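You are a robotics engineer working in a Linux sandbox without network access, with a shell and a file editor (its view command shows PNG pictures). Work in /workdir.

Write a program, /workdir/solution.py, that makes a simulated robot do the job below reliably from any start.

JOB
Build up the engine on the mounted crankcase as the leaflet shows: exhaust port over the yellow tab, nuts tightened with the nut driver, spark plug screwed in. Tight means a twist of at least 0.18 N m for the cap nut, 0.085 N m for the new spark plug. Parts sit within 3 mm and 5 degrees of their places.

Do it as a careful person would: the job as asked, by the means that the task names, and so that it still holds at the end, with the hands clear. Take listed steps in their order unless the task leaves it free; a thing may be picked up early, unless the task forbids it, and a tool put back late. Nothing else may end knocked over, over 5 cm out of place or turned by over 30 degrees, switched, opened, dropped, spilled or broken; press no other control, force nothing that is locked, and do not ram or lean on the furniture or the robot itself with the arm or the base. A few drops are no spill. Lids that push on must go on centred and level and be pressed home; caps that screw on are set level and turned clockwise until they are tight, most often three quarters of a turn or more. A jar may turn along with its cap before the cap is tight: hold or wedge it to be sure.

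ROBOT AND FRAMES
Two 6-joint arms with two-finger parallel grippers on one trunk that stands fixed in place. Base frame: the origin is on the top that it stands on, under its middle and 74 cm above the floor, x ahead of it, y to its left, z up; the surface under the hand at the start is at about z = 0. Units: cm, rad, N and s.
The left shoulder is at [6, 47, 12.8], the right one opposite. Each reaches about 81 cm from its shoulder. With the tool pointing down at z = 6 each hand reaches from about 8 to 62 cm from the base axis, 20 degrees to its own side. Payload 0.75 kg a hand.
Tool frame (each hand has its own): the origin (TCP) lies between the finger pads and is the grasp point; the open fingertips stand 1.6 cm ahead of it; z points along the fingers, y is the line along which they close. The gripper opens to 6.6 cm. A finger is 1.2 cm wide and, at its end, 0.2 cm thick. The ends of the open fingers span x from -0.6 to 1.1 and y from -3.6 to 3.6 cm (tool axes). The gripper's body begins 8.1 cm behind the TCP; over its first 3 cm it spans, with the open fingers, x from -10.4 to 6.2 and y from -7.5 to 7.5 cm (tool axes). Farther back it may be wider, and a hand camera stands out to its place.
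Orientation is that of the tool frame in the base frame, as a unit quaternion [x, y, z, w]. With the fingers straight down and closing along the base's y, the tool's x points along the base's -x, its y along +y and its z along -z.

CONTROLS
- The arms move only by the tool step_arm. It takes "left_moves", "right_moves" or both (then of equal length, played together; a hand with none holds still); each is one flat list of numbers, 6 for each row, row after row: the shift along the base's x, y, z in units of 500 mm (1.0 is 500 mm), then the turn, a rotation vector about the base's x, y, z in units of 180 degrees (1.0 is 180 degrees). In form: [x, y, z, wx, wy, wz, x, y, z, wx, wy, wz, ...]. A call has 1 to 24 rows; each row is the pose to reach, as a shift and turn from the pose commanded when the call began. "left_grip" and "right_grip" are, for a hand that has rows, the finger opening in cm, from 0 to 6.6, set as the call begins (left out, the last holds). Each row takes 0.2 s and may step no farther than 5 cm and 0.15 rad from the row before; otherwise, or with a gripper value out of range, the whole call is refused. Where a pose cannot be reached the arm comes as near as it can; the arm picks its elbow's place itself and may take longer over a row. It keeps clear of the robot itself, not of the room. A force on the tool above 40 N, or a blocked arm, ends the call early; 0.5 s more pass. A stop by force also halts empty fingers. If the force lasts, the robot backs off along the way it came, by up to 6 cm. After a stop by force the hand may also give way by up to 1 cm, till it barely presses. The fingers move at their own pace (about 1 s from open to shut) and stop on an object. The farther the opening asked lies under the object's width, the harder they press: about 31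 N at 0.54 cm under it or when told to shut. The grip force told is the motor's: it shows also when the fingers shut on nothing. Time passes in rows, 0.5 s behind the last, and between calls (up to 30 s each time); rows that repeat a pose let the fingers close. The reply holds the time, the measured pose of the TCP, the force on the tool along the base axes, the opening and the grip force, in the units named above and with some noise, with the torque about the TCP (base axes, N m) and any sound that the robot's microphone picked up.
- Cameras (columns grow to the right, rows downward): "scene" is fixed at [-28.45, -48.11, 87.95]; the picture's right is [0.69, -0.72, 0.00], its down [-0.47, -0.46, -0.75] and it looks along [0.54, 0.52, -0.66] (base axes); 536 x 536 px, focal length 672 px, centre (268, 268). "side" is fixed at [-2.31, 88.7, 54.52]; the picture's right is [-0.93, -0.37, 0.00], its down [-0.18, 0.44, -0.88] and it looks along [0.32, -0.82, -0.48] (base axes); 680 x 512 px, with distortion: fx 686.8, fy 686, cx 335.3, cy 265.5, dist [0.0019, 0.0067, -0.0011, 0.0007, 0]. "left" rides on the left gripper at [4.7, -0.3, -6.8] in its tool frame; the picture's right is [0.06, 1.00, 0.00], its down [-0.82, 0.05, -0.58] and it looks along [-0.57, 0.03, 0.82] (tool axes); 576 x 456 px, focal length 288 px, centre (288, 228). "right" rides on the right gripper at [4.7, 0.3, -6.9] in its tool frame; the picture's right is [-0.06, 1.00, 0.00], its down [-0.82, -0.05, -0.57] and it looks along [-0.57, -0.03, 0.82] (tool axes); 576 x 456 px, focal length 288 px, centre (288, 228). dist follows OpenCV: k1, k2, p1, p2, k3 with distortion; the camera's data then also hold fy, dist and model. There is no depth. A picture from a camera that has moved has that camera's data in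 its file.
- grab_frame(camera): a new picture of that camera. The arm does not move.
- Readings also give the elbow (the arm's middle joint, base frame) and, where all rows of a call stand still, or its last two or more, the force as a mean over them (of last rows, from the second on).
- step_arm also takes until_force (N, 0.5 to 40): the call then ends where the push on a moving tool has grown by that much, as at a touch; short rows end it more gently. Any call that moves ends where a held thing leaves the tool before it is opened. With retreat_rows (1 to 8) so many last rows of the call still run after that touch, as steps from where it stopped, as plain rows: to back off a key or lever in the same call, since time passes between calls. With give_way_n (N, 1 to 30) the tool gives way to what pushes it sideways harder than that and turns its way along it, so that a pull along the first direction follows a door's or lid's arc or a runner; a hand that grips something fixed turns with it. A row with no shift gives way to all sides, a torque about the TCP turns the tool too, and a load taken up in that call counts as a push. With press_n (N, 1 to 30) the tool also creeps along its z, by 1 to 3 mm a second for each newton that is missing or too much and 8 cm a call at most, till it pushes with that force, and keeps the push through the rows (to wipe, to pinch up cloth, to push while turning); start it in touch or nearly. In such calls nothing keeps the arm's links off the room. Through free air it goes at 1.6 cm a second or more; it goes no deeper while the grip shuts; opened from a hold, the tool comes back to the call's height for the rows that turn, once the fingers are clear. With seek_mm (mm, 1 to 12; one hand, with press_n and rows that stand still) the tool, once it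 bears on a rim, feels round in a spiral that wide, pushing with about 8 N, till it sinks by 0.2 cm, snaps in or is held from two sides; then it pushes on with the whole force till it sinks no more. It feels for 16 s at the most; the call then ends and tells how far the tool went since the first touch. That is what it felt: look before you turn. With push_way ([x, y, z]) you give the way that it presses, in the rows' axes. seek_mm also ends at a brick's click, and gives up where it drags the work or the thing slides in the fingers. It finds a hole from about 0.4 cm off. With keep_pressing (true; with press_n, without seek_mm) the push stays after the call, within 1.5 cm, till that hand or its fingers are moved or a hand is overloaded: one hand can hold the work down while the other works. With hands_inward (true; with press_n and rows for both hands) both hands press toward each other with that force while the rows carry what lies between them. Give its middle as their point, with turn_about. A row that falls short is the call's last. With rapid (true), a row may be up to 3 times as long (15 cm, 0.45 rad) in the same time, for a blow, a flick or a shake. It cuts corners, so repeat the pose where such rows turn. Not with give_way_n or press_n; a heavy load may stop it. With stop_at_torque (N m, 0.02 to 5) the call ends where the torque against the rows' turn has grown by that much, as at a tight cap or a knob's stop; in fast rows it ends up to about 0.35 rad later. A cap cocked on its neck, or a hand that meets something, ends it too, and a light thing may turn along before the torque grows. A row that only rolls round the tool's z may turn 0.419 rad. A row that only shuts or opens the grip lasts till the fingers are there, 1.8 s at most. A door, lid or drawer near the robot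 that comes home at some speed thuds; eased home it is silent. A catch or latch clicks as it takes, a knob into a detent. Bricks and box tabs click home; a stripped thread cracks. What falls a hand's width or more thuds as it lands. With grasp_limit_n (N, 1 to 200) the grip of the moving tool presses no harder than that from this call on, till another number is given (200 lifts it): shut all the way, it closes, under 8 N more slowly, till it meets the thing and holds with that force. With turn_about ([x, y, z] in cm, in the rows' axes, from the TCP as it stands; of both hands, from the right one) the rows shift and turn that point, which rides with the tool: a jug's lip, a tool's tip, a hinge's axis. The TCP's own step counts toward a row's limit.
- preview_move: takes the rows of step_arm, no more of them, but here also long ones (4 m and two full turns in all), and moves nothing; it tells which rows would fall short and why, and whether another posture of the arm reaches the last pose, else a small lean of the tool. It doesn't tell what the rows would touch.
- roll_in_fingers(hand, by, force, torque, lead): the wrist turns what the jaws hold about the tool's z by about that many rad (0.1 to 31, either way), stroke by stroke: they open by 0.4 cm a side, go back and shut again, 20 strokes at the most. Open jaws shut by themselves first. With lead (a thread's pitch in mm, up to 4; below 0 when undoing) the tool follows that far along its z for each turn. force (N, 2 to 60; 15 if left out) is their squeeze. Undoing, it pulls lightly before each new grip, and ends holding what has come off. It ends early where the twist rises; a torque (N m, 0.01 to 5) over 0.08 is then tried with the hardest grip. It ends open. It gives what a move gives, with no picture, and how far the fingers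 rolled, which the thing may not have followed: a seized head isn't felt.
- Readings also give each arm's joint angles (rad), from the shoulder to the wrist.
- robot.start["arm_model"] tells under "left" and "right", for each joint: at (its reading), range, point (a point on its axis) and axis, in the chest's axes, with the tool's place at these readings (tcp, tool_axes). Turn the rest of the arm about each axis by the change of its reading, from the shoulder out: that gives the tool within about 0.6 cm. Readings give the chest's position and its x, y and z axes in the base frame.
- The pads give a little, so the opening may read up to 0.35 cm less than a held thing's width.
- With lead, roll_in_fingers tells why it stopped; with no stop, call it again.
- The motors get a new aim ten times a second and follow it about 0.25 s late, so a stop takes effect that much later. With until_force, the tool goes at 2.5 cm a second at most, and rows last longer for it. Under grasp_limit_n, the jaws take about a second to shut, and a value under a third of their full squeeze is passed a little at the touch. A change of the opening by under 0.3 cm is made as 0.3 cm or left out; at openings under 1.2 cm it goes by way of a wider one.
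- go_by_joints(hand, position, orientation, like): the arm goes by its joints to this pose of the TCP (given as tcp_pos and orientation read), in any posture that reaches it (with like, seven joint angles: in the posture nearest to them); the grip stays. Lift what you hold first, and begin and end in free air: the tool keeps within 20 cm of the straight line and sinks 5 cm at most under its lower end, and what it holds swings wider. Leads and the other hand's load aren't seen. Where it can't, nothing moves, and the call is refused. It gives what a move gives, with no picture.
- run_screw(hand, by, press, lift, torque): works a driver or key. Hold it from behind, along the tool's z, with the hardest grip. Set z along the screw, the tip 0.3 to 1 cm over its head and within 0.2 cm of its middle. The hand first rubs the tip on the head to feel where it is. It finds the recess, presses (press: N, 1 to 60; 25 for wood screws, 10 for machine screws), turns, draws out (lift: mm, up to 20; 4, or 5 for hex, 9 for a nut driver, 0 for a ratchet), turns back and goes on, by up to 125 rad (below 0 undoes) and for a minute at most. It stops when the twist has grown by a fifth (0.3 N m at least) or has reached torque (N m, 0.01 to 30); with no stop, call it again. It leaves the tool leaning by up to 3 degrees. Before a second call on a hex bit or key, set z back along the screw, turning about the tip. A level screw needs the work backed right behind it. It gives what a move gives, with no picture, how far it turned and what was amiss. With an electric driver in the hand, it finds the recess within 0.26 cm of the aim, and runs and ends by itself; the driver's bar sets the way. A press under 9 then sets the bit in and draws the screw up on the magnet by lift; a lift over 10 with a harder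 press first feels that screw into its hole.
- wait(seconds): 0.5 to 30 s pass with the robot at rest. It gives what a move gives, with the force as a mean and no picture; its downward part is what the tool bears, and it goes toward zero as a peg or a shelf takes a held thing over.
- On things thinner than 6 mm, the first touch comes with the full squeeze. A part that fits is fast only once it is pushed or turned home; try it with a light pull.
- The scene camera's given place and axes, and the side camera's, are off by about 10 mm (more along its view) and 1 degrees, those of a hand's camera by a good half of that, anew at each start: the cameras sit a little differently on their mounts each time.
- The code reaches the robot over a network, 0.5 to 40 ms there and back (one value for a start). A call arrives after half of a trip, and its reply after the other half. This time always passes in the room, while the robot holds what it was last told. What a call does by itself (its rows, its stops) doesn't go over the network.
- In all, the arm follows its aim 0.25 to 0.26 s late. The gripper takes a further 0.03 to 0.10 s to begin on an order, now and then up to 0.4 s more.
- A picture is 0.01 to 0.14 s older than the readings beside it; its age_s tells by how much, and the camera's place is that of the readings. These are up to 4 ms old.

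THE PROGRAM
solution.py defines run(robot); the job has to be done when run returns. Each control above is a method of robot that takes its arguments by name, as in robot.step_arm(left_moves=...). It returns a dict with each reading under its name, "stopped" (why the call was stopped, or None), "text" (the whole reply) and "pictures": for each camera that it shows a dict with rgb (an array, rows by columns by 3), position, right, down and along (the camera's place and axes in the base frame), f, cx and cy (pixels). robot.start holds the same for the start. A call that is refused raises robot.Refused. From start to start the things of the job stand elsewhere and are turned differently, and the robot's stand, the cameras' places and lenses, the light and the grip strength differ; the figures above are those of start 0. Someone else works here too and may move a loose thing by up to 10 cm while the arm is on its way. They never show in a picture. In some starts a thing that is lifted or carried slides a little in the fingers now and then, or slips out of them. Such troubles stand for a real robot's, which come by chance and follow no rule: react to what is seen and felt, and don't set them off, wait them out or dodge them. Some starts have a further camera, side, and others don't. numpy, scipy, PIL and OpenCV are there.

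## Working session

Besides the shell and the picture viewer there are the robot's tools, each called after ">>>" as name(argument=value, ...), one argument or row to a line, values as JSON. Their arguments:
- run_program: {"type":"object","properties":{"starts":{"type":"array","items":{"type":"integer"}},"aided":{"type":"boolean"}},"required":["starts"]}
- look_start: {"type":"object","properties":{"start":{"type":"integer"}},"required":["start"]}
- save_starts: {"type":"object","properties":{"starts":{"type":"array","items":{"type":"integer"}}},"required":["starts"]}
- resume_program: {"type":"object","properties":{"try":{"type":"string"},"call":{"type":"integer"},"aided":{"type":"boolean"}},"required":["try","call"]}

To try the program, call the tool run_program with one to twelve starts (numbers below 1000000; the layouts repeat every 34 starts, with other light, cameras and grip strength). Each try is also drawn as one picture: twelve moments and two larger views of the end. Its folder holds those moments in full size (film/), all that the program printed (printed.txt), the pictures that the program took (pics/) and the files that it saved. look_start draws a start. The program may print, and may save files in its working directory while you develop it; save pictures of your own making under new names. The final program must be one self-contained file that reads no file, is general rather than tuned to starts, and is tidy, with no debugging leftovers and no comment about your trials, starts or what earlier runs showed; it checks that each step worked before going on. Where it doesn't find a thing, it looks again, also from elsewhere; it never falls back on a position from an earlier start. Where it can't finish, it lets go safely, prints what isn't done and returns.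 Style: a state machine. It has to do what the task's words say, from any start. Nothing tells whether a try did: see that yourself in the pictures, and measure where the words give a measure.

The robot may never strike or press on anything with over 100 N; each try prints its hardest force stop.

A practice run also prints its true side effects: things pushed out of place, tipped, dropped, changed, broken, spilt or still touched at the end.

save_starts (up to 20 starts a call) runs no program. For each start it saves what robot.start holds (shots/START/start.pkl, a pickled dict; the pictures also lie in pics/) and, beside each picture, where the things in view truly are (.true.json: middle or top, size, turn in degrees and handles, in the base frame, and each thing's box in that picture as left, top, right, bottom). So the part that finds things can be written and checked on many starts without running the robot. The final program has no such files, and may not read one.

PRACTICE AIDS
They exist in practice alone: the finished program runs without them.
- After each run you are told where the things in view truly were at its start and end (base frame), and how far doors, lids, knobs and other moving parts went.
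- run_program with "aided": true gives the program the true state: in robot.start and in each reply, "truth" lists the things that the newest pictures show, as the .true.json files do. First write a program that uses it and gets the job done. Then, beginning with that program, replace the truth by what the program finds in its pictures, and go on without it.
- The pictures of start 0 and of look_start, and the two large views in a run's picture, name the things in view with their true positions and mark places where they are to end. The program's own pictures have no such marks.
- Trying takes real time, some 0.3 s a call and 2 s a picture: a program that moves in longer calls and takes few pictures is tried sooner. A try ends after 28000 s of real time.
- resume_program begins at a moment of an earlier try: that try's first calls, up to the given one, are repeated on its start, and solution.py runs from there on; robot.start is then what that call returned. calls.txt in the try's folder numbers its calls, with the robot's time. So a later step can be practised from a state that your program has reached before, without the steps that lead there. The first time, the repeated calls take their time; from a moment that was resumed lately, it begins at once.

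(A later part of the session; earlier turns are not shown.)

```bash
cd /workdir; cat src/d_calibrate.py src/e_outline.py src/f_things.py
```

```text
# ----------------------------------------------------------------------------- calibration

CALIBRATION_SPREAD = np.r_[vec(1, 0.7, 0.7, 3, 3, 3) * DEG, [0.6] * 3, [0.5 * DEG] * 3, [0.12] * 3, [0.25 * DEG] * 2]


def table_mask(rgb):
    red, green, blue = np.moveaxis(cv2.GaussianBlur(rgb, (0, 0), 1).astype(np.float32) + 1, -1, 0)
    return ((green > 1.06 * red) & (green < 1.7 * red) & (green > 1.04 * blue) & (green > 50)).astype(np.uint8)


def feature_tracks(views):
    """Spots seen in several views, each as a list of (view, pixel, whether it lies on the table top)."""
    sift, matcher = cv2.SIFT_create(contrastThreshold=0.008, enable_precise_upscale=True), cv2.BFMatcher()
    pixels, looks, on_table, parent = [], [], [], {}
    for view in views:
        grey = cv2.cvtColor(view.rgb, cv2.COLOR_RGB2GRAY)
        spots, descriptors = sift.detectAndCompute(grey, cv2.erode(view.free, np.ones((9, 9))))
        room = cv2.distanceTransform(table_mask(view.rgb), cv2.DIST_L2, 3)
        pixels.append(np.array([s.pt for s in spots]))
        looks.append(descriptors)
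        on_table.append([room[int(s.pt[1]), int(s.pt[0])] > 1.5 * s.size + 2 for s in spots])

    def root(item):
        while parent.setdefault(item, item) != item:
            item = parent[item]
        return item

    for a, b in itertools.combinations([k for k in range(len(views)) if len(pixels[k]) > 12], 2):
        pairs = np.array([(m.queryIdx, m.trainIdx) for m, rival in matcher.knnMatch(looks[a], looks[b], k=2)
                          if m.distance < 0.75 * rival.distance])
        if len(pairs) >= 12:
            _, agree = cv2.findEssentialMat(pixels[a][pairs[:, 0]], pixels[b][pairs[:, 1]], LENS, cv2.RANSAC, 0.999, 0.8, 300)
            if agree is not None and agree.sum() >= 10:
                for i, j in pairs[agree.ravel() > 0]:
                    parent[root((a, i))] = root((b, j))
    tracks = {}
    for k, i in list(parent):
        tracks.setdefault(root((k, i)), []).append((k, pixels[k][i], on_table[k][i]))
    return [track for track in tracks.values() if len({k for k, _, _ in track}) == len(track)]


def rough_mount(arm, width, image):
    """The shift of the camera on its mount that puts the open fingers' tips where the picture shows them."""
    grey = cv2.GaussianBlur(image[..., 1], (0, 0), 1)
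    dark = cv2.morphologyEx((grey < 0.55 * np.median(grey[:150])).astype(np.uint8), cv2.MORPH_OPEN, np.ones((3, 3)))
    labels, tips = cv2.connectedComponents(dark)[1], []
    for columns in (slice(60, 280), slice(296, 516)):
        half = labels[:, columns]
        rows, cols = np.nonzero(half == 1 + np.bincount(half[300:].ravel(), minlength=2)[1:].argmax())
        if not len(rows):
            raise Trouble("the %s camera does not show the fingers" % arm.side)
        tips.append((columns.start + cols[rows == rows.min()].mean(), rows.min() - 1))
    corners, shift = np.array([(0.854, side * (width / 2 + 0.11), TIP_Z) for side in (-1, 1)]), np.zeros(3)
    for _ in range(4):
        camera = arm.mount.moved(shift)
        shift += np.linalg.lstsq(pixel_gradient(camera, corners).reshape(4, 3), (project(camera, corners) - tips).ravel(),
                                 rcond=None)[0]
    return shift


def fit_mount(arm, outlines):
    """Fits the camera's mount to the fingers' edges in (opening, picture) pairs. Returns its information matrix."""
    arm.calibration[6:12] = np.r_[rough_mount(arm, *outlines[0]), 0, 0, 0]
    for reach in (8, 6, 4, 3, 2, 2):
        camera, H = arm.camera_on_tool(), np.diag(CALIBRATION_SPREAD[6:12] ** -2)
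        g = H @ arm.calibration[6:12]
        for (width, image), side in itertools.product(outlines, (-1, 1)):
            inside = project(camera, vec(0.3, side * (width / 2 + 0.6), -0.4))
            for (start, end), count in zip(finger_edges(width, side), (20, 10, 20)):
                points = np.linspace(start, end, count)
                pixels, normals = image_normals(camera, points, unit(end - start))
                normals *= np.sign(((pixels - inside) * normals).sum(1))[:, None]
                offsets, contrast = find_edges(image, pixels, normals, reach, polarity=1)
                moves = np.einsum("ni,nij->nj", normals, pixel_gradient(camera, points))
                rates = np.c_[-moves, np.cross(moves, points - camera.p)]
                weight = (contrast > 15) * (5 / reach) ** 2 / (1 + (3 * offsets / reach) ** 2)
                H += rates.T * weight @ rates
                g -= rates.T * weight @ offsets
        arm.calibration[6:12] -= np.linalg.solve(H, g)
    return H


def calibrate(arms, views, finger_views):
    """Bundle adjustment of both arms' calibrations. Returns the spots' places and the median miss in pixels."""
    prior = np.diag(np.tile(CALIBRATION_SPREAD ** -2, 2))
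    for k, arm in enumerate(arms):
        own = [view for view in views if view.arm is arm]
        outlines = [(own[-1].width, np.percentile([view.rgb for view in own], 60, 0).astype(np.uint8))]
        outlines += [(view.width, view.rgb) for view in finger_views if view.arm is arm]
        arm.calibration = np.zeros(17)
        arm.learn_bias(own)
        prior[17 * k + 6:17 * k + 12, 17 * k + 6:17 * k + 12] = fit_mount(arm, outlines)
        for view in own:
            view.place()
    spots, flat, seen = [], [], []
    for track in feature_tracks(views):
        across = [np.eye(3) - np.outer(ray, ray) for ray in (views[k].rays(pixel) for k, pixel, _ in track)]
        if np.linalg.eigvalsh(sum(across))[0] > 0.015:
            spot = np.linalg.solve(sum(across), sum(m @ views[k].camera.p for m, (k, _, _) in zip(across, track)))
            if -8 < spot[2] < 30:
                seen += [(k, len(spots), *pixel) for k, pixel, _ in track]
                spots.append(spot)
                flat.append(all(on_table for _, _, on_table in track))
    if len(spots) < 60:
        raise Trouble("the pictures show too little to calibrate the arms")
    spots, flat, seen = np.array(spots), np.array(flat), np.array(seen)
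    view_of, spot_of, pixels = seen[:, 0].astype(int), seen[:, 1].astype(int), seen[:, 2:]
    owner = [arms.index(view.arm) for view in views]
    first = np.array([arm.calibration for arm in arms])
    state = first.copy()
    for step in range(26):
        scale = max(0.6, 20 * 0.7 ** step)
        if step % 6 == 0:
            twists = np.zeros((len(views), 6, 2, 17))
            for twist, view, k in zip(twists, views, owner):
                twist[:, k] = jacobian(lambda c: view.arm.camera_at(view.q, c), state[k])
        miss, by_spot, by_state = np.zeros((len(seen), 2)), np.zeros((len(seen), 2, 3)), np.zeros((len(seen), 2, 34))
        for index, (view, k) in enumerate(zip(views, owner)):
            rows, camera = view_of == index, view.arm.camera_at(view.q, state[k])
            points = spots[spot_of[rows]]
            miss[rows], by_spot[rows] = project(camera, points) - pixels[rows], pixel_gradient(camera, points)
            by_state[rows] = np.concatenate([-by_spot[rows], by_spot[rows] @ skew(points - camera.p)], 2) \
                @ twists[index].reshape(6, 34)
        weight = 2 * (1 + (norm(miss) / scale) ** 2) ** (-0.5 if step < 14 else -1)
        by_spot, by_state, wmiss = by_spot * weight[:, None, None], by_state * weight[:, None, None], miss * weight[:, None]
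        spot_h, spot_g, link = np.tile(np.eye(3) * 1e-3, (len(spots), 1, 1)), np.zeros((len(spots), 3)), np.zeros((len(spots), 34, 3))
        np.add.at(spot_h, spot_of, by_spot.transpose(0, 2, 1) @ by_spot)
        np.add.at(spot_g, spot_of, np.einsum("nij,ni->nj", by_spot, wmiss))
        np.add.at(link, spot_of, by_state.transpose(0, 2, 1) @ by_spot)
        level = flat * (20 / scale) ** 2 / (1 + (4 * spots[:, 2] / scale) ** 2) ** 2
        spot_h[:, 2, 2] += level
        spot_g[:, 2] += level * spots[:, 2]
        spot_h, rates = np.linalg.inv(spot_h), by_state.reshape(-1, 34)
        H = rates.T @ rates + prior - np.einsum("mij,mkj->ik", link @ spot_h, link)
        g = rates.T @ wmiss.ravel() + prior @ (state - first).ravel() - np.einsum("mij,mj->i", link @ spot_h, spot_g)
        change = -np.linalg.solve(H, g)
        state += change.reshape(2, 17)
        spots -= np.einsum("mij,mj->mi", spot_h, spot_g + change @ link)
    for arm, calibration in zip(arms, state):
        arm.calibration = calibration
    for view in views:
        view.place()
    worst = np.zeros(len(spots))
    np.maximum.at(worst, spot_of, norm(miss))
    return spots[worst < 1.0], float(np.median(norm(miss)))


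# ----------------------------------------------------------------------------- shapes and their outlines


class Fit(collections.namedtuple("Fit", "pose share count")):
    """A pose, the share of the visible outline that pictures bear out there, and the number of such points."""

    @property
    def merit(self):
        return self.share * self.count

    @property
    def trust(self):
        return self.merit / (self.count + 30)


def ring(radius, z, corners=24, centre=(0, 0)):
    """A regular polygon whose sides touch a circle; one side faces +y."""
    angles = np.pi / 2 + (np.arange(corners) + 0.5) * 2 * np.pi / corners
    return np.c_[centre + radius / np.cos(np.pi / corners) * np.c_[np.cos(angles), np.sin(angles)], np.full(corners, z)]


def square(half_x, half_y, z, rounding=0.0):
    if not rounding:
        return ring(1, z, 4) * (half_x, half_y, 1)
    points = ring(rounding, z)
    return points + np.sign(points) * (half_x - rounding, half_y - rounding, 0)


def block(low, high):
    """A box as a solid."""
    middle, half = np.add(low, high) / 2, np.subtract(high, low) / 2
    return [middle + square(half[0], half[1], z) for z in (-half[2], half[2])]


def turned(*profile, corners=24, centre=(0, 0)):
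    """The solids between successive (radius, height) pairs."""
    rings = [ring(radius, z, corners, centre) for radius, z in profile]
    return list(zip(rings, rings[1:]))


class Shape:
    """Convex solids, each between a lower and an upper ring of corners, and flat rings drawn on them as marks.

    Mute solids hide what lies behind them, but their own edges are not looked for.
    """

    def __init__(self, solids=(), marks=(), mute=(), gap=0.15):
        edges, self.planes = [], []
        for k, (low, high) in enumerate([*solids, *mute]):
            ahead = np.roll(low, -1, 0), np.roll(high, -1, 0)
            sides = unit(np.cross(ahead[0] - low, high - low))
            caps = [sign * unit(np.cross(rim, after).sum(0)) for sign, rim, after in zip((-1, 1), (low, high), ahead)]
            normals = np.r_[sides, caps]
            self.planes.append((normals, (normals * np.r_[low, low[:1], high[:1]]).sum(1)))
            if k < len(solids):
                edges += zip(low, high, np.roll(sides, 1, 0), sides)
                for rim, after, cap in zip((low, high), ahead, caps):
                    edges += zip(rim, after, sides, itertools.repeat(cap))
        for mark in marks:
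            edges += zip(mark, np.roll(mark, -1, 0), itertools.repeat(Z), itertools.repeat(-Z))
        samples, run = [], 0.0
        for start, end, one, other in edges:
            length = norm(end - start)
            samples += [(start + (end - start) * along / length, unit(end - start), one, other)
                        for along in np.arange((gap / 2 - run) % gap, length, gap)]
            run += length
        self.samples = np.array(samples).reshape(-1, 4, 3)

    def hides(self, points, eye):
        hidden = np.zeros(len(points), bool)
        for normals, offsets in self.planes:
            depth, rate = offsets - 0.02 - points @ normals.T, (eye - points) @ normals.T + 1e-9
            cut = depth / rate
            hidden |= np.where(rate < 0, cut, 0).max(1) < np.where(rate > 0, cut, 1).min(1)
        return hidden

    def outline(self, eye):
        """The points and tangents of the edges that show from an eye (in the shape's own frame)."""
        points, tangents, one, other = self.samples.transpose(1, 0, 2)
        facing = [((eye - points) * normals).sum(1) > 0 for normals in (one, other)]
        shown = np.flatnonzero(np.where((one * other).sum(1) < 0.9, facing[0] | facing[1], facing[0] != facing[1]))
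        shown = shown[~self.hides(points[shown], eye)]
        return points[shown], tangents[shown]


def match_outline(view, shape, pose, reach):
    """The outline's visible points with their normals in the picture, and the edges found along these."""
    points, tangents = shape.outline(pose.local(view.camera.p))
    points = pose(points)
    pixels, normals = image_normals(view.camera, points, tangents @ pose.R.T)
    shown = view.shows(pixels) & view.shows(pixels + min(reach, 3) * normals) & view.shows(pixels - min(reach, 3) * normals)
    if not shown.any():
        return points[:0], normals[:0], np.zeros(0), np.zeros(0)
    return (points[shown], normals[shown], *find_edges(view.rgb, pixels[shown], normals[shown], reach))


def fit_outline(views, shape, pose, spread, reaches=(6, 4, 2.5, 2), axes=np.eye(3)):
    """Moves a thing's pose till its outline lies on the edges in the views.

    spread is how far the pose may be off: shifts along and turns about the given axes.
    """
    frame = np.kron(np.eye(2), axes)
    first, stiffness = pose, frame / np.maximum(spread, 1e-4) ** 2 @ frame.T
    for reach in reaches:
        rates, offsets, strong = [], [], []
        for view in views:
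            points, normals, found, contrast = match_outline(view, shape, pose, reach)
            moves = np.einsum("ni,nij->nj", normals, pixel_gradient(view.camera, points))
            rates.append(np.c_[moves, np.cross(points - pose.p, moves)])
            offsets.append(found)
            strong.append(np.clip((contrast - 4) / 12, 0, 1))
        rates, offsets, strong = map(np.concatenate, (rates, offsets, strong))
        if len(offsets) < 12:
            return Fit(first, 0.0, 0.0)
        change, drift = np.zeros(6), first.to(pose)
        for scale in (reach, reach / 2, reach / 3, reach / 4):
            weight = strong / (1 + ((offsets - rates @ change) / scale) ** 2) ** 2 / max(scale, 1) ** 2
            change = np.linalg.solve(rates.T * weight @ rates + stiffness, rates.T * weight @ offsets - stiffness @ drift)
        pose = pose.moved(change[:3], change[3:])
    borne = strong * (abs(offsets - rates @ change) < 1.2)
    return Fit(pose, float(borne.mean()), float(borne.sum()))


# ----------------------------------------------------------------------------- the things of the job
# Each thing's frame has its origin in the middle of its underside and z along its axis.

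PLATE_TOP, DECK, PISTON_TOP, STUD_TOP = 0.8, 9.8, 12.5, 17.6
GASKET, BARREL, HEAD_PLATE, HEAD, NUT, PLUG, PLUG_THREAD, DRIVER = 0.15, 5.4, 1.22, 2.62, 1.45, 5.68, 1.09, 13.8
REST_TOP, STAND_FLOOR, STAND_TOP = 1.5, 1.6, 4.0
BARREL_SEAT = DECK + GASKET
HEAD_SEAT = BARREL_SEAT + BARREL + GASKET
NUT_SEAT = HEAD_SEAT + HEAD_PLATE
STUDS = 2.15 * np.array([(-1, -1), (1, 1), (-1, 1), (1, -1)])
# Weights on the logarithms of red, green and blue that bring out a colour.
YELLOW, GREEN, BROWN, TEAL, BRIGHT = vec(1, 1, -2), vec(-1.5, 2, -0.5), vec(2, -1.2, -0.8), vec(-2, 1, 1), vec(0.3, 0.3, 0.3)

Box = collections.namedtuple("Box", "pose low high")
Grip = collections.namedtuple("Grip", "height depths widths slack squeeze play")
Grasp = collections.namedtuple("Grasp", "tool width cost")
# How far a thing may lie off in the fingers: along the pads, across them and upward, then turned about these.
LOOSE_PLAY, SNUG_PLAY = vec(0.3, 0.1, 0.2, 0.02, 0.1, 0.03), vec(0.2, 0.03, 0.03, 0.005, 0.03, 0.01)


def box(half_x, half_y, bottom, top, centre=(0, 0)):
    return Box(Pose((*centre, 0)), (-half_x, -half_y, bottom), (half_x, half_y, top))


def flange(half, z, bore):
    return [square(half, half, z, 0.6), ring(bore, z)] + [ring(0.435, z, centre=stud) for stud in STUDS]


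def lying(radius, roll=0.0):
    """The resting pose of a thing on its side."""
    return Pose(radius * Z, turn(np.pi / 2 * X) @ turn(roll * Z))


def upside_down(height):
    return Pose(height * Z, turn(np.pi * X))


class Thing:
    """Something on the table, and where it is.

    shape is its outline and boxes its bulk; the first box has a flat top if it is a support. turns is how often the
    outline repeats round the axis, rests are the ways it can lie, and tints are (point, colour) marks that tell it
    from its like or tell its sides apart. least is the share of its outline that a close view has to bear out.
    """

    def __init__(self, name, shape, boxes, turns=1, rests=(Pose(),), tints=(), grip=None, least=0.42):
        self.name, self.shape, self.boxes, self.turns = name, shape, boxes, turns
        self.rests, self.tints, self.grip, self.least = rests, tints, grip, least
        self.pose = None
        self.points = np.concatenate([pose(box_points(low, high)) for pose, low, high in boxes])
        self.centre = (self.points.min(0) + self.points.max(0)) / 2 * Z
        self.radius = norm(self.points - self.centre).max()
        self.small = bool(self.radius < 3.5)

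    def bulk(self):
        return [] if self.pose is None else [Box(self.pose @ pose, low, high) for pose, low, high in self.boxes]

    def opening(self, grasp):
        return min(OPEN, grasp.width + self.grip.slack)

    def grasps(self):
        """Tool poses in the thing's frame. The fingers close across its axis, or on a small thing's ends.

        A tall thing must not lean toward the camera, or it would hide its own tip.
        """
        height, depths, widths = self.grip[:3]
        count = self.turns * len(widths)
        for k, depth in itertools.product(range(count), depths):
            yaw, width, shallow = k * 2 * np.pi / count, widths[k % len(widths)], 2.7 * (depths[0] - depth)
            cost = shallow + 10 * (width - widths[0]) ** 2
            for pitch in range(-165, 1 if self.centre[2] > 5 else 181, 15):
                yield Grasp(hand_at(height * Z, yaw, pitch * DEG) @ Pose(depth * Z), width, cost)
            if self.centre[2] < 1 and self.small:
                for lean in (-np.pi / 2, np.pi / 2):
                    yield Grasp(hand_at(self.centre, yaw, 0, lean) @ Pose(depth * Z), 2 * self.centre[2], 1 + shallow)


def make_crankcase():
    """Its yellow tab is on the -x side."""
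    body = [box(3.5, 2.4, 0, 8.2), box(4, 1.8, 2.2, 8.2), box(3, 3, 6, DECK), box(0.8, 1.5, 7.9, 9.1, (-3.8, 0)),
            box(1.6, 1.8, 2.8, 8, (0, -4.2)), box(2.6, 0.7, 3.5, 7.3, (0, -5.3)), box(0.9, 8.1, 4.5, 6.3),
            box(4.1, 1.7, 2.9, 7.9, (0, 4.6)), box(3.1, 1.7, 1.3, 9.5, (0, 4.6))]
    shape = Shape([rod for stud in STUDS for rod in turned((0.345, DECK), (0.335, STUD_TOP), centre=stud)],
                  [square(3, 3, DECK, 0.6), ring(2.0, PISTON_TOP), square(5.75, 7, PLATE_TOP)],
                  [block(pose(low) + 0.2, pose(high) - 0.2) for pose, low, high in body]
                  + turned((1.95, DECK), (1.95, PISTON_TOP)), 0.28)
    boxes = [box(5.75, 7, 0, PLATE_TOP), *body, box(2, 2, DECK, PISTON_TOP), *(box(0.35, 0.35, DECK, STUD_TOP, at) for at in STUDS),
             *(box(0.55, 0.55, 0, 1.25, at) for at in itertools.product((-4.8, 4.8), (-6, 6)))]
    return Thing("crankcase", shape, boxes, 2, tints=[((-4.1, y, 9.05), YELLOW / 2) for y in (-1, 1)])


def make_board(name, half_x, half_y, top, marks=(), ribs=()):
    shape = Shape([block((-half_x, -half_y, 0), (half_x, half_y, top))], marks, gap=0.35)
    return Thing(name, shape, [box(half_x, half_y, 0, top), *ribs], 4 if half_x == half_y else 2,
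                 tints=[((0, half_y - 0.6, top), BROWN)], least=0.7)


def make_gasket_rest():
    """Each gasket lies on a cross of ribs."""
    return make_board("gasket rest", 8.5, 4, 0.6, ribs=[Box(upright((x, 0, 0), yaw * DEG), (-3.1, -0.55, 0), (3.1, 0.55, REST_TOP))
                                                        for x in (-4.8, 4.8) for yaw in (-45, 45)])


def make_leaflet():
    """A card that rises from the -y edge of its foot and leans back toward +y."""
    slope = Pose((0, -9.65, 0), turn(-33 * DEG * X))
    return Thing("leaflet", Shape(marks=[square(21, 9.65, 0.15)], gap=0.6), [Box(slope, (-21, 0, 0), (21, 11, 32))], 2,
                 tints=[((x, y, 0), sign * BRIGHT / 2) for x in (-19, 0, 19) for y, sign in ((-9, 1), (-11, -1))])


def make_gasket(name, bore, colour):
    tints = [((x, y, GASKET), colour / 4) for x, y in 2.55 * np.array([(1, 0), (0, 1), (-1, 0), (0, -1)])]
    return Thing(name, Shape(marks=flange(2.95, GASKET, bore), gap=0.2), [box(2.95, 2.95, 0, GASKET)], 4, tints=tints,
                 grip=Grip(GASKET / 2, (0.52, 0.25, 0.03, -0.1), (5.9,), 0.7, 14, LOOSE_PLAY))


def make_barrel():
    """Its exhaust port is on the -x side."""
    shape = Shape(marks=flange(3.0, BARREL, 2.04), mute=[block((-2.85, -2.85, 0), (2.85, 2.85, BARREL))], gap=0.2)
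    return Thing("barrel", shape, [box(3, 3, 0, BARREL), box(0.6, 1.4, 0.5, 3, (-3.6, 0))], 4, least=0.65,
                 tints=[((-3.75, y, 2.6), BROWN / 2) for y in (-0.6, 0.6)], grip=Grip(4.1, (0.8,), (6.0,), 0.6, 200, LOOSE_PLAY))


def make_head():
    fins = []
    for k, y in itertools.product(range(4), (-0.72, 0, 0.72)):
        low, high = block((1.0, y - 0.07, HEAD_PLATE - 0.1), (2.95, y + 0.07, HEAD - 0.05))
        high[high[:, 0] > 2, 2] -= 0.35
        fins.append([upright((0, 0, 0), k * np.pi / 2)(rim) for rim in (low, high)])
    shape = Shape([(square(3, 3, 0, 0.62), square(3, 3, HEAD_PLATE, 0.62))] + turned((1.3, HEAD_PLATE - 0.1), (1.3, HEAD)),
                  [ring(0.74, HEAD)] + flange(3, HEAD_PLATE, 1)[2:], fins, 0.2)
    boxes = [box(3, 3, 0, HEAD_PLATE), box(3, 0.8, 0, HEAD - 0.1), box(0.8, 3, 0, HEAD - 0.1), box(0.95, 0.95, 0, HEAD)]
    return Thing("head", shape, boxes, 4, grip=Grip(1.1, (0.5,), (6.0,), 0.6, 200, LOOSE_PLAY), least=0.55)


def make_nut(number):
    shape = Shape(turned((0.645, 0), (0.645, 1.15), corners=6) + turned((0.53, 1.15), (0.4, 1.42)), [ring(0.38, 0, 6)], gap=0.08)
    return Thing("cap nut %d" % number, shape, [box(0.7, 0.65, 0, NUT)], 6, (Pose(), lying(0.65), upside_down(NUT)),
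                 grip=Grip(0.7, (0.3, 0.15, 0.0), (1.3, 1.5), 0.9, 200, SNUG_PLAY))


def make_plug():
    shape = Shape(turned((0.65, 0), (0.65, PLUG_THREAD)) + turned((0.93, PLUG_THREAD), (0.93, 1.3))
                  + turned((0.95, 1.3), (0.95, 2.38), corners=6) + turned((0.64, 2.38), (0.55, 4.9))
                  + turned((0.27, 4.9), (0.27, PLUG)), gap=0.12)
    return Thing("spark plug", shape, [box(0.65, 0.65, 0, PLUG), box(1, 0.95, PLUG_THREAD, 2.38)], 6, (lying(0.95),),
                 [((0, 0, 3.5), BRIGHT), ((0, 0, 0.6), -BRIGHT)], Grip(1.9, (0.45, 0.25), (1.9, 2.2), 1.4, 200, SNUG_PLAY * 2))


def make_driver():
    shape = Shape(turned((0.95, 0), (0.95, 2.4), (0.39, 2.85), (0.39, 6))
                  + turned((0.7, 6), (1.29, 6.7), (1.29, 13.3), (1.04, DRIVER), corners=6), gap=0.2)
    return Thing("nut driver", shape, [box(0.9, 0.9, 0, 6), box(1.4, 1.3, 6, DRIVER)], 6, (lying(1.29), Pose()),
                 [((0, 0, z), TEAL / 2) for z in (8, 12)], Grip(8.0, (1.0,), (2.58, 2.98), 2.2, 200, LOOSE_PLAY))
```

```bash
cd /workdir; cat src/g_find.py src/h_plan.py src/i_scene.py
```

```text
# ----------------------------------------------------------------------------- finding things

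TABLE = vec(-8, -62), vec(72, 56)


class Chart:
    """A part of the table from above, as the views show it at a height."""

    def __init__(self, views, low, high, cell):
        self.views, self.low, self.cell, self.known = views, np.array(low, float), cell, {}
        self.size = tuple(int(n) for n in (high - self.low) / cell)

    def around(self, point, radius):
        return Chart(self.views, point[:2] - radius, point[:2] + radius, self.cell)

    def place(self, column, row):
        return self.low + self.cell * vec(column, row)

    def covers(self, point):
        return bool(np.all(point[:2] > self.low) and np.all(point[:2] < self.place(*self.size)))

    def warp(self, view, image, z):
        plane = np.array([[self.cell, 0, self.low[0]], [0, self.cell, self.low[1]], [0, 0, z]]) - np.outer(view.camera.p, Z)
        return cv2.warpPerspective(image, LENS @ view.camera.R.T @ plane, self.size, flags=cv2.WARP_INVERSE_MAP | cv2.INTER_LINEAR)

    def edges(self, z):
        """The edges on which the views agree, each as the cosine and sine of twice its normal's angle."""
        if z not in self.known:
            total, weights = np.zeros((2, *self.size[::-1]), np.float32), 0.25
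            for view in self.views:
                weight = self.warp(view, view.weight(), z)
                if weight.any():
                    image = self.warp(view, np.sqrt(view.rgb, dtype=np.float32), z)
                    gx, gy = cv2.Sobel(image, -1, 1, 0), cv2.Sobel(image, -1, 0, 1)
                    xx, yy, xy = (cv2.transform(a * b, np.ones((1, 3))) for a, b in ((gx, gx), (gy, gy), (gx, gy)))
                    total += np.array([xx - yy, 2 * xy]) * (weight / (xx + yy + 30))
                    weights = weights + weight
            self.known[z] = total / weights
        return self.known[z]

    def search(self, shape, rest, period, count=6):
        """The poses that best explain the edges, for a shape that rests as given but is shifted and turned."""
        points, tangents = shape.outline(rest.local(300 * Z))
        level = abs(tangents @ rest.R[2]) < 0.35
        points, tangents = rest(points[level]), tangents[level] @ rest.R.T
        radius = norm(points[:, :2]).max()
        coarse = max(1, int(radius ** 0.7 / 11 / self.cell + 0.5))
        cell, half = self.cell * coarse, int(radius / self.cell / coarse) + 2
        levels = np.round(points[:, 2] / cell / 3) * cell * 3
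        layers = [(levels == z, [cv2.blur(layer, (coarse + 1 | 1,) * 2)[::coarse, ::coarse] for layer in self.edges(round(z, 2))])
                  for z in np.unique(levels) if (levels == z).mean() > 0.04]
        yaws = np.linspace(0, period, int(period * radius / cell / 1.8) + 2)[:-1]
        best, best_yaw = -1, 0
        for yaw in yaws:
            spots = np.round((points @ turn(yaw * Z).T)[:, 1::-1] / cell).astype(int) + half
            angles, score = 2 * (np.arctan2(tangents[:, 1], tangents[:, 0]) + yaw), 0
            for chosen, layer in layers:
                for image, part in zip(layer, (-np.cos(angles), -np.sin(angles))):
                    kernel = np.zeros((2 * half + 1,) * 2, np.float32)
                    np.add.at(kernel, tuple(spots[chosen].T), part[chosen] / len(points))
                    score = score + cv2.filter2D(image, -1, kernel, borderType=cv2.BORDER_CONSTANT)
            best, best_yaw = np.maximum(best, score), np.where(score > best, yaw, best_yaw)
        return [(best[row, column], upright(np.r_[self.place(column * coarse, row * coarse), 0], best_yaw[row, column]) @ rest)
                for row, column in peaks(best, 0.4 * radius / cell, count)]


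def smooth(image, sigma):
    return cv2.GaussianBlur(image, (0, 0), sigma)


def peaks(score, apart, count):
    """Rows and columns of the highest local maxima."""
    rows, columns = np.nonzero((score == ndimage.maximum_filter(score, 2 * int(apart) + 3)) & (score > 0))
    order = np.argsort(-score[rows, columns])[:count]
    return list(zip(rows[order], columns[order]))


# ----------------------------------------------------------------------------- keeping clear

HAND_BODY = np.concatenate([box_points((-2.6, -7.5, -10.2), (2.6, 7.5, -8.1)), box_points((3, -1.2, -9), (6.3, 1.2, -6.9)),
                            box_points((-10.4, -2.5, -14), (-3.5, 2.5, -10.3), 2.6),
                            box_points((-3.5, -3.3, -22), (3.5, 3.3, -10), 4)])
FINGER_SECTIONS = [(0, 0.85, 0.11), (0.5, 0.95, 0.35), (1.1, 1.06, 0.62), (2, 1.24, 1.05), (3, 1.45, 1.5),
                   (4.2, 2.0, 2.1), (5.6, 2.6, 3.0), (7.5, 1.8, 3.0)]
FORCED = 30.0  # the cost of a pose that is possible, but leaves no margin
JOINT_LEVERS = vec(50, 50, 38, 20, 20, 12)
ROBOT_BOXES = [(Pose(), (-5, -5, 0), (5, 5, 4.8)), (Pose(), (-4, -3.6, 0), (3.6, 3.6, 11)),
               (Pose((0, 0, 8), turn(-0.38 * Y)), (-2.4, -2.2, 0), (2.4, 2.2, 70))] \
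    + [box for y in (-47, 47) for box in ((Pose((6, y, 0)), (-10.5, -10.5, 0), (10.5, 10.5, 1.5)),
                                          (Pose((6, y, 0)), (-6.5, -6.5, 0), (6.5, 6.5, 16)))]


def finger_points(width):
    return np.array([(x, side * (width / 2 + y), TIP_Z - back) for back, top, thick in FINGER_SECTIONS
                     for x in np.linspace(-0.16 - 0.36 * min(back, 6), top, 3) for y in (0.1 * back, thick) for side in (-1, 1)])


class Room:
    """The obstacles at one moment, as boxes; thin ones are thickened downward, lest a finger pass through them."""

    def __init__(self, boxes):
        boxes = [(pose, np.minimum(low, np.subtract(high, 0.7)), high) for pose, low, high in boxes]
        self.R = np.array([pose.R for pose, _, _ in boxes])
        self.centre = np.array([pose(np.add(low, high) / 2) for pose, low, high in boxes])
        self.half = np.array([np.subtract(high, low) / 2 for _, low, high in boxes])

    def distance(self, points):
        """From each point to the nearest box, or to the zone that the robot keeps clear round an arm's foot; below zero inside."""
        beyond = abs((points - self.centre[:, None]) @ self.R) - self.half[:, None]
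        to_foot = norm(np.c_[points[:, 0] - 6, abs(points[:, 1]) - 47, np.maximum(points[:, 2] - 4, 0)]) - 12.3
        return np.minimum((norm(np.maximum(beyond, 0)) + np.minimum(beyond.max(-1), 0)).min(0), to_foot)

    def gaps(self, arm, tool, width):
        """How clear the fingers are, and how clear the hand's body and the forearm."""
        elbow, wrist, _ = arm.links(arm.joints_for(tool))
        body = tool(HAND_BODY)
        return (self.distance(tool(finger_points(width))).min(),
                min(self.distance(body).min(), body[:, 2].min(), self.distance(np.linspace(wrist, elbow, 8)[:6]).min() - 4))

    def clearance(self, arm, tool, width, load=None):
        points = tool(finger_points(width) if load is None else np.r_[finger_points(width), load])
        return min(self.gaps(arm, tool, width)[1], self.distance(points).min(), points[:, 2].min())


def strain(arm, tool):
    """Zero in an easy posture, growing toward the joints' limits, and infinite beyond their leeway."""
    spare = arm.to_spare(tool)
    if np.any(spare < -LEEWAY):
        return np.inf
    return float((np.maximum(1 - spare / 0.35, 0) ** 2 + np.maximum(1 - spare / 0.12, 0)).sum() + FORCED * (spare.min() < 0))


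def over(arm, tool, height):
    """The pose above that of an empty hand, pitched as far as the arm needs to get there."""
    best = (-np.inf, None)
    for pitch, way in itertools.product(range(0, 49, 4), (-1, 1)):
        pose = tool.raised(height) @ pivot(way * pitch * DEG)
        best = max(best, (arm.to_spare(pose).min(), pose), key=lambda item: item[0])
        if best[0] > 0.1 or height == 0:
            break
    return best[1]


def shaft(arm, tool, start, end, gap=0.55):
    """The poses of an empty hand on its way from one height above a pose to another."""
    return [over(arm, tool, height) for height in np.linspace(start, end, 2 + int(abs(end - start) / gap))[1:]]


def arm_boxes(arm):
    """An arm as an obstacle for the other one."""
    elbow, wrist, _ = arm.links(arm.q)
    boxes = [(arm.tool, (-3, -7.5, -10.5), (6.5, 7.5, -6.5)), (arm.tool, (-10.5, -3.5, -23), (3.5, 3.5, -10)),
             (arm.tool, (-2.5, -5.5, -7), (2.5, 5.5, TIP_Z))]
    for start, end in ((arm.shoulder, elbow), (elbow, wrist)):
        boxes.append((Pose(start, axes_along(end - start)), (-4.5, -4.5, -4), (4.5, 4.5, norm(end - start) + 3)))
    return boxes


def route(arm, room, goal, width, load, margin):
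    """Joint angles to pass through on a clear way to the goal, or None: a lazily checked road map with random stops."""
    ends, chance = [arm.tool, goal], np.random.default_rng(round(10 * margin))
    tight = [min(margin, 0.8 * room.clearance(arm, end, width, load) - 0.05) for end in ends]

    def clear(q):
        tool = arm.tool_at(q)
        need = min([margin] + [gap + 0.2 * norm(end.to(tool) * (1, 1, 1, 8, 8, 8)) for gap, end in zip(tight, ends)])
        return room.clearance(arm, tool, width, load) >= need

    def passable(a, b):
        count = 2 + int(abs(b - a) @ JOINT_LEVERS / 2.5)
        return all(clear(a + (b - a) * k / count) for k in chance.permutation(np.arange(1, count)))

    nodes, known = [arm.q, arm.joints_for(goal)], {}
    fresh = [arm.joints_for(end.moved(far * way)) for end in ends for way in (Z, -end.R[:, 2]) for far in (3, 6, 10, 15, 21)]
    for _ in range(4):
        nodes += [q for q in fresh if np.all(q > JOINT_LOW) and np.all(q < JOINT_HIGH) and clear(q)]
        lengths = norm((np.array(nodes)[:, None] - nodes) * JOINT_LEVERS) + 6
        for _ in range(150):
            for pair, good in known.items():
                if not good:
                    lengths[pair] = lengths[pair[::-1]] = 0
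            before = csgraph.dijkstra(lengths, indices=1, return_predecessors=True)[1]
            if before[0] < 0:
                break
            way = [0]
            while way[-1] != 1:
                way.append(before[way[-1]])
            for pair in zip(way, way[1:]):
                if pair not in known:
                    known[pair] = passable(nodes[pair[0]], nodes[pair[1]])
                if not known[pair]:
                    break
            else:
                return [nodes[k] for k in way[1:]]
        fresh = [nodes[0] + chance.uniform(-0.2, 1.2, 6) * (nodes[1] - nodes[0])
                 + chance.normal((0, -0.25, -0.1, 0, 0, 0), (0.2, 0.25, 0.3, 0.3, 0.3, 0.3)) for _ in range(25)]
    return None


# ----------------------------------------------------------------------------- where everything is


class Scene:
    """The things on the table, and how to find them in views."""

    def __init__(self):
        self.crankcase, self.leaflet = make_crankcase(), make_leaflet()
        self.rest, self.board = make_gasket_rest(), make_board("peg board", 8.5, 5, 1.6)
        self.stand = make_board("driver stand", 3.6, 3.6, STAND_TOP, [ring(1.09, STAND_TOP)])
        self.gaskets = [make_gasket("base gasket", 2.14, GREEN), make_gasket("head gasket", 2.04, BROWN)]
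        self.barrel, self.head, self.plug, self.driver = make_barrel(), make_head(), make_plug(), make_driver()
        self.nuts = [make_nut(k + 1) for k in range(4)]
        self.supports = [self.crankcase, self.board, self.rest, self.stand]
        self.things = [*self.supports, self.leaflet, *self.gaskets, self.barrel, self.head, self.driver, self.plug, *self.nuts]
        self.dismissed = []

    def bulk(self, *ignored):
        return ROBOT_BOXES + [item for thing in self.things if thing not in ignored for item in thing.bulk()]

    def level(self, thing, point):
        """How high the thing's underside is if its middle is at a point."""
        for support in self.supports:
            if support.pose is not None and thing not in self.supports:
                _, low, high = support.boxes[0]
                if np.all(abs(support.pose.local(np.r_[point[:2], 0])[:2]) < high[:2]):
                    held = {(self.rest, gasket): REST_TOP for gasket in self.gaskets} | {(self.stand, self.driver): STAND_FLOOR}
                    return held.get((support, thing), high[2])
        return 0.0

    def tint(self, thing, pose, views):
        """How well the colours in the views bear out a pose."""
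        total = 0.0
        for point, colour in thing.tints:
            seen = [view.colours(pose([point]))[0] @ colour for view in views if view.shows(view.project(pose(point)))
                    and (thing is not self.barrel or not thing.shape.hides(np.array([point]), pose.local(view.camera.p))[0])]
            total += np.median(seen) if seen else np.nan
        return float(np.clip(np.nan_to_num(total), -1, 1))

    def locate(self, thing, chart, count=3, heights=(0,)):
        """The best fit of a thing anywhere on a chart, at some heights over the top that it would lie on."""
        grid = [chart.place(column, row) for column in range(0, chart.size[0], 10) for row in range(0, chart.size[1], 10)]
        reach = max(2 * chart.cell, thing.radius / 25) * FOCAL / min(view.camera.p[2] for view in chart.views)
        best = (-np.inf, None)
        for rest, level, height in itertools.product(thing.rests, {self.level(thing, point) for point in grid}, heights):
            rest = (Pose(-rest(thing.centre) * (1, 1, 0)) @ rest).raised(level + height)
            period = 2 * np.pi / (thing.turns if abs(rest.R[2, 2]) > 0.9 else 1)
            for _, guess in chart.search(thing.shape, rest, period, count):
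                if abs(self.level(thing, guess(thing.centre)) - level) > 0.1:
                    continue
                fit = fit_outline(chart.views, thing.shape, guess, vec(0.3, 0.3, 0.05, 0.003, 0.003, 0.05), (reach + 1, reach / 2 + 2, 2))
                for k in range(round(2 * np.pi / period)):
                    pose = fit.pose @ upright((0, 0, 0), k * period)
                    score = fit.trust + 0.4 * self.tint(thing, pose, chart.views)
                    best = max(best, (score, Fit(pose, fit.share, fit.count)), key=lambda item: item[0])
        trace("located", thing.name, best[0], best[1] and best[1].share)
        return best[1]

    def leaning(self, thing, views):
        """The pose of a thing that may have come to rest on something, higher than thought and aslant."""
        middle, lowest = Pose(thing.pose(thing.shape.samples[:, 0].mean(0))), thing.pose(thing.points)[:, 2].min()
        guesses = [thing.pose] + [middle.moved(0 * X, size * DEG * turn(k * np.pi / 4 * Z) @ X) @ middle.inv() @ thing.pose
                                  for size in (5, 11, 19) for k in range(8)]
        guesses += [guess.raised(lowest - guess(thing.points)[:, 2].min()) for guess in guesses[9:]]
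        fit = max((fit_outline(views, thing.shape, guess, vec(1, 1, 1, 0.2, 0.2, 0.2), (14, 10, 7, 4, 2.5, 2)) for guess in guesses),
                  key=lambda fit: fit.merit)
        flat = upright(np.r_[fit.pose.p[:2], self.level(thing, fit.pose.p)], fit.pose.yaw)
        trace("leaning", fit.share, fit.pose(thing.centre), fit.pose.tilt / DEG)
        if fit.share < thing.least:
            return thing.pose
        return flat if thing is not self.driver and norm(fit.pose.p - flat.p) < 0.22 else fit.pose

    def port_shows(self, pose, views):
        """Whether the barrel is browner than its fins where a pose has its port; None if no view shows that side."""
        spots = np.array([(-3.3, y, z) for y in (-0.9, -0.3, 0.3, 0.9) for z in (2.3, 2.7)])
        port, fins, room = pose(spots), pose(spots * (0.9, 1, 0) + 4.4 * Z), Room(self.bulk(self.barrel))
        seen = [np.median(view.colours(port) @ BROWN) - np.median(view.colours(fins) @ BROWN) for view in views
                if unit(view.camera.p - port[2]) @ pose.R[:, 0] < -0.25 and view.shows(view.project(np.r_[port, fins])).all()
                and room.distance(np.linspace(port.mean(0), view.camera.p, 40)).min() > 0.3]
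        trace("port", pose.yaw / DEG, np.array(seen))
        return max(seen) > 0.2 if seen else None

    def oddness(self, view, ignored):
        """How much each pixel stands out from the bare top that it should show, and where that can be told."""
        labels = np.ones((ROWS, COLUMNS), np.uint8)
        for k, support in enumerate(self.supports):
            for pose, low, high in support.bulk()[:1]:
                view.paint(labels, pose(box_points(low, high, 6)), 0)
                view.paint(labels, pose(square(*high)), k + 2)
        tops = [support.boxes[0][1] for support in self.supports]
        for pose, low, high in self.bulk(*ignored):
            if not any(low is top for top in tops):
                view.paint(labels, pose(box_points(low, high, 6)), 0)
        image = np.log(view.rgb + np.float32(12))
        odd, usable = np.zeros((2, ROWS, COLUMNS), np.float32)
        for label in np.unique(labels[labels > 0]):
            region = cv2.erode((labels == label) * view.free, np.ones((5, 5))).astype(np.float32)
            plain = region * (table_mask(view.rgb) if label == 1 else 1)
            fair = plain
            for _ in range(3):
                difference = image - smooth(image * plain[..., None], 14) / (smooth(plain, 14)[..., None] + 1e-4)
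                light = difference.mean(-1)
                here = np.minimum(np.hypot(norm(difference - light[..., None]) / 0.16, np.maximum(light, 0) / 0.5), 1)
                plain = fair * (1.05 - here)
            odd, usable = odd + region * here, usable + region
        return odd, usable * view.weight()

    def leads(self, chart, sought, size):
        """Places on the chart where something small lies that is not accounted for, the likeliest first."""
        maps = [self.oddness(view, sought) for view in chart.views]
        found = []
        for level in (0.0, PLATE_TOP, self.board.boxes[0].high[2]):
            odd = sum(chart.warp(view, value * weight, level + 1.15) for view, (value, weight) in zip(chart.views, maps))
            seen = sum(chart.warp(view, weight, level + 1.15) for view, (_, weight) in zip(chart.views, maps))
            middle, around = (smooth(odd, sigma / chart.cell) / (smooth(seen, sigma / chart.cell) + 0.15) for sigma in (size, 2.5))
            score = middle - around
            found += [(score[row, column], np.r_[chart.place(column, row), level]) for row, column in peaks(score, 0.7 / chart.cell, 40)
                      if self.level(sought[0], chart.place(column, row)) == level]
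        places = []
        for score, place in sorted(found, key=lambda item: -item[0]):
            if score > 0.2 and all(norm((place - other)[:2]) > 1.2 for other in places + self.dismissed):
                places.append(place)
                trace("lead", score, place)
        return places

    def follow_supports(self, chart):
        """Notes if a loose support that was on the chart has been moved."""
        for support in self.supports[1:]:
            fit = self.locate(support, chart) if chart.covers(support.pose.p) else None
            if fit and fit.share > support.least and fit.count > 25 and norm(fit.pose.p - support.pose.p) > 0.7:
                trace("moved", support.name, fit.pose.p - support.pose.p, fit.share, fit.count)
                support.pose = fit.pose

    def candidates(self, thing, chart):
        """Poses on a chart at which a lost thing may be, the likeliest first."""
        self.follow_supports(chart)
        if thing.small:
            centred = Pose(-thing.centre) if thing is self.plug else Pose()
            return [upright(place) @ centred for place in self.leads(chart, [thing], 0.7 if thing is self.plug else 0.28)[:5]]
        fit = self.locate(thing, chart, heights=(0,) if thing is self.driver else (0, -0.8, 0.9, 1.8, 2.7, 4, 5.4))
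        return [fit.pose] if fit else []

    def find_all(self, views):
        """Finds the things on the table. The small ones are placed only roughly."""
        chart = Chart(views, *TABLE, 0.14)
        for thing in [*self.supports, self.leaflet, *self.gaskets, self.barrel, self.head, self.driver]:
            home = self.rest if thing in self.gaskets else self.stand if thing is self.driver else None
            fit = self.locate(thing, chart.around(home.pose.p, home.radius + 2) if home else chart)
            if fit is None or fit.share < (0.15 if thing is self.driver else 0.3):
                raise Trouble("the %s is not to be seen" % thing.name)
            thing.pose = fit.pose
        if self.leaflet.pose.local(0 * Z)[1] > 0:
            self.leaflet.pose = self.leaflet.pose @ upright(0 * Z, np.pi)
        fits = [self.locate(self.plug, chart.around(place, 5)) for place in self.leads(chart, [self.plug], 0.7)[:2]]
        self.plug.pose = max(filter(None, fits), key=lambda fit: fit.share, default=Fit(None, 0, 0)).pose
        for nut, place in zip(self.nuts, self.leads(chart, self.nuts, 0.28)):
            nut.pose = upright(place)

    def rim(self, thing, pose):
        """The height of the studs, the nut or the stand that a thing is on or in."""
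        for base, radius, rim in ((self.crankcase, 3.6, STUD_TOP + NUT * (thing is self.driver)), (self.stand, 1.5, STAND_TOP)):
            if norm(base.pose.local(pose.p)[:2]) < radius:
                return rim
        return 0.0

    def lift_for(self, thing, pose):
        """How far a thing has to be lifted straight up from a pose to be free."""
        return max(self.level(thing, pose(thing.centre)) + HOVER, self.rim(thing, pose) + 1.2) - pose(thing.points)[:, 2].min()

    def rise_over(self, thing, tool):
        """How far a hand at a thing has to rise for its fingertips to be level with the top of it and its place."""
        return max(thing.pose(thing.points)[:, 2].max(), self.rim(thing, thing.pose)) - tool(finger_points(0))[:, 2].min()


def unevenness(pose, views, z, outward, radius):
    """How much the middle of one end of a cap nut differs from its rim, in the views that face that end."""
    middle, rim = pose(np.r_[ring(0.1, z, 6), ring(0.24, z, 12)]), pose(ring(radius, z, 12))
    return max((abs(view.colours(middle) - np.median(view.colours(rim), 0)).mean() for view in views
                if outward * unit(view.camera.p - pose(z * Z)) @ pose.R[:, 2] > 0.35), default=0.0)


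def right_way_round(nut, views):
    """A cap nut's pose, kept or turned end over end. The outline and the hole tell; in doubt it stands upright."""
    def score(fit):
        hole, dome = unevenness(fit.pose, views, 0.02, -1, 0.5), unevenness(fit.pose, views, NUT - 0.03, 1, 0.33)
        trace("end", fit.merit, hole, dome)
        return 2 * np.log(fit.merit + 1) + 3 * max(hole - 0.5, 0) - 2 * max(dome - 0.3, 0) + 0.6 * fit.pose.R[2, 2]

    along, spread = nut.pose.R[:, 2] * (1, 1, 0), vec(0.15, 0.15, 0.05, 0.01, 0.01, 0.1)
    fits = [max((fit_outline(views, nut.shape, pose.moved(shift * along), spread, (5, 3, 2)) for shift in (-0.3, 0, 0.3)),
                key=lambda fit: fit.merit) for pose in (nut.pose, nut.pose @ Pose(NUT * Z, turn(np.pi * Y)))]
    return max(fits, key=score).pose
```

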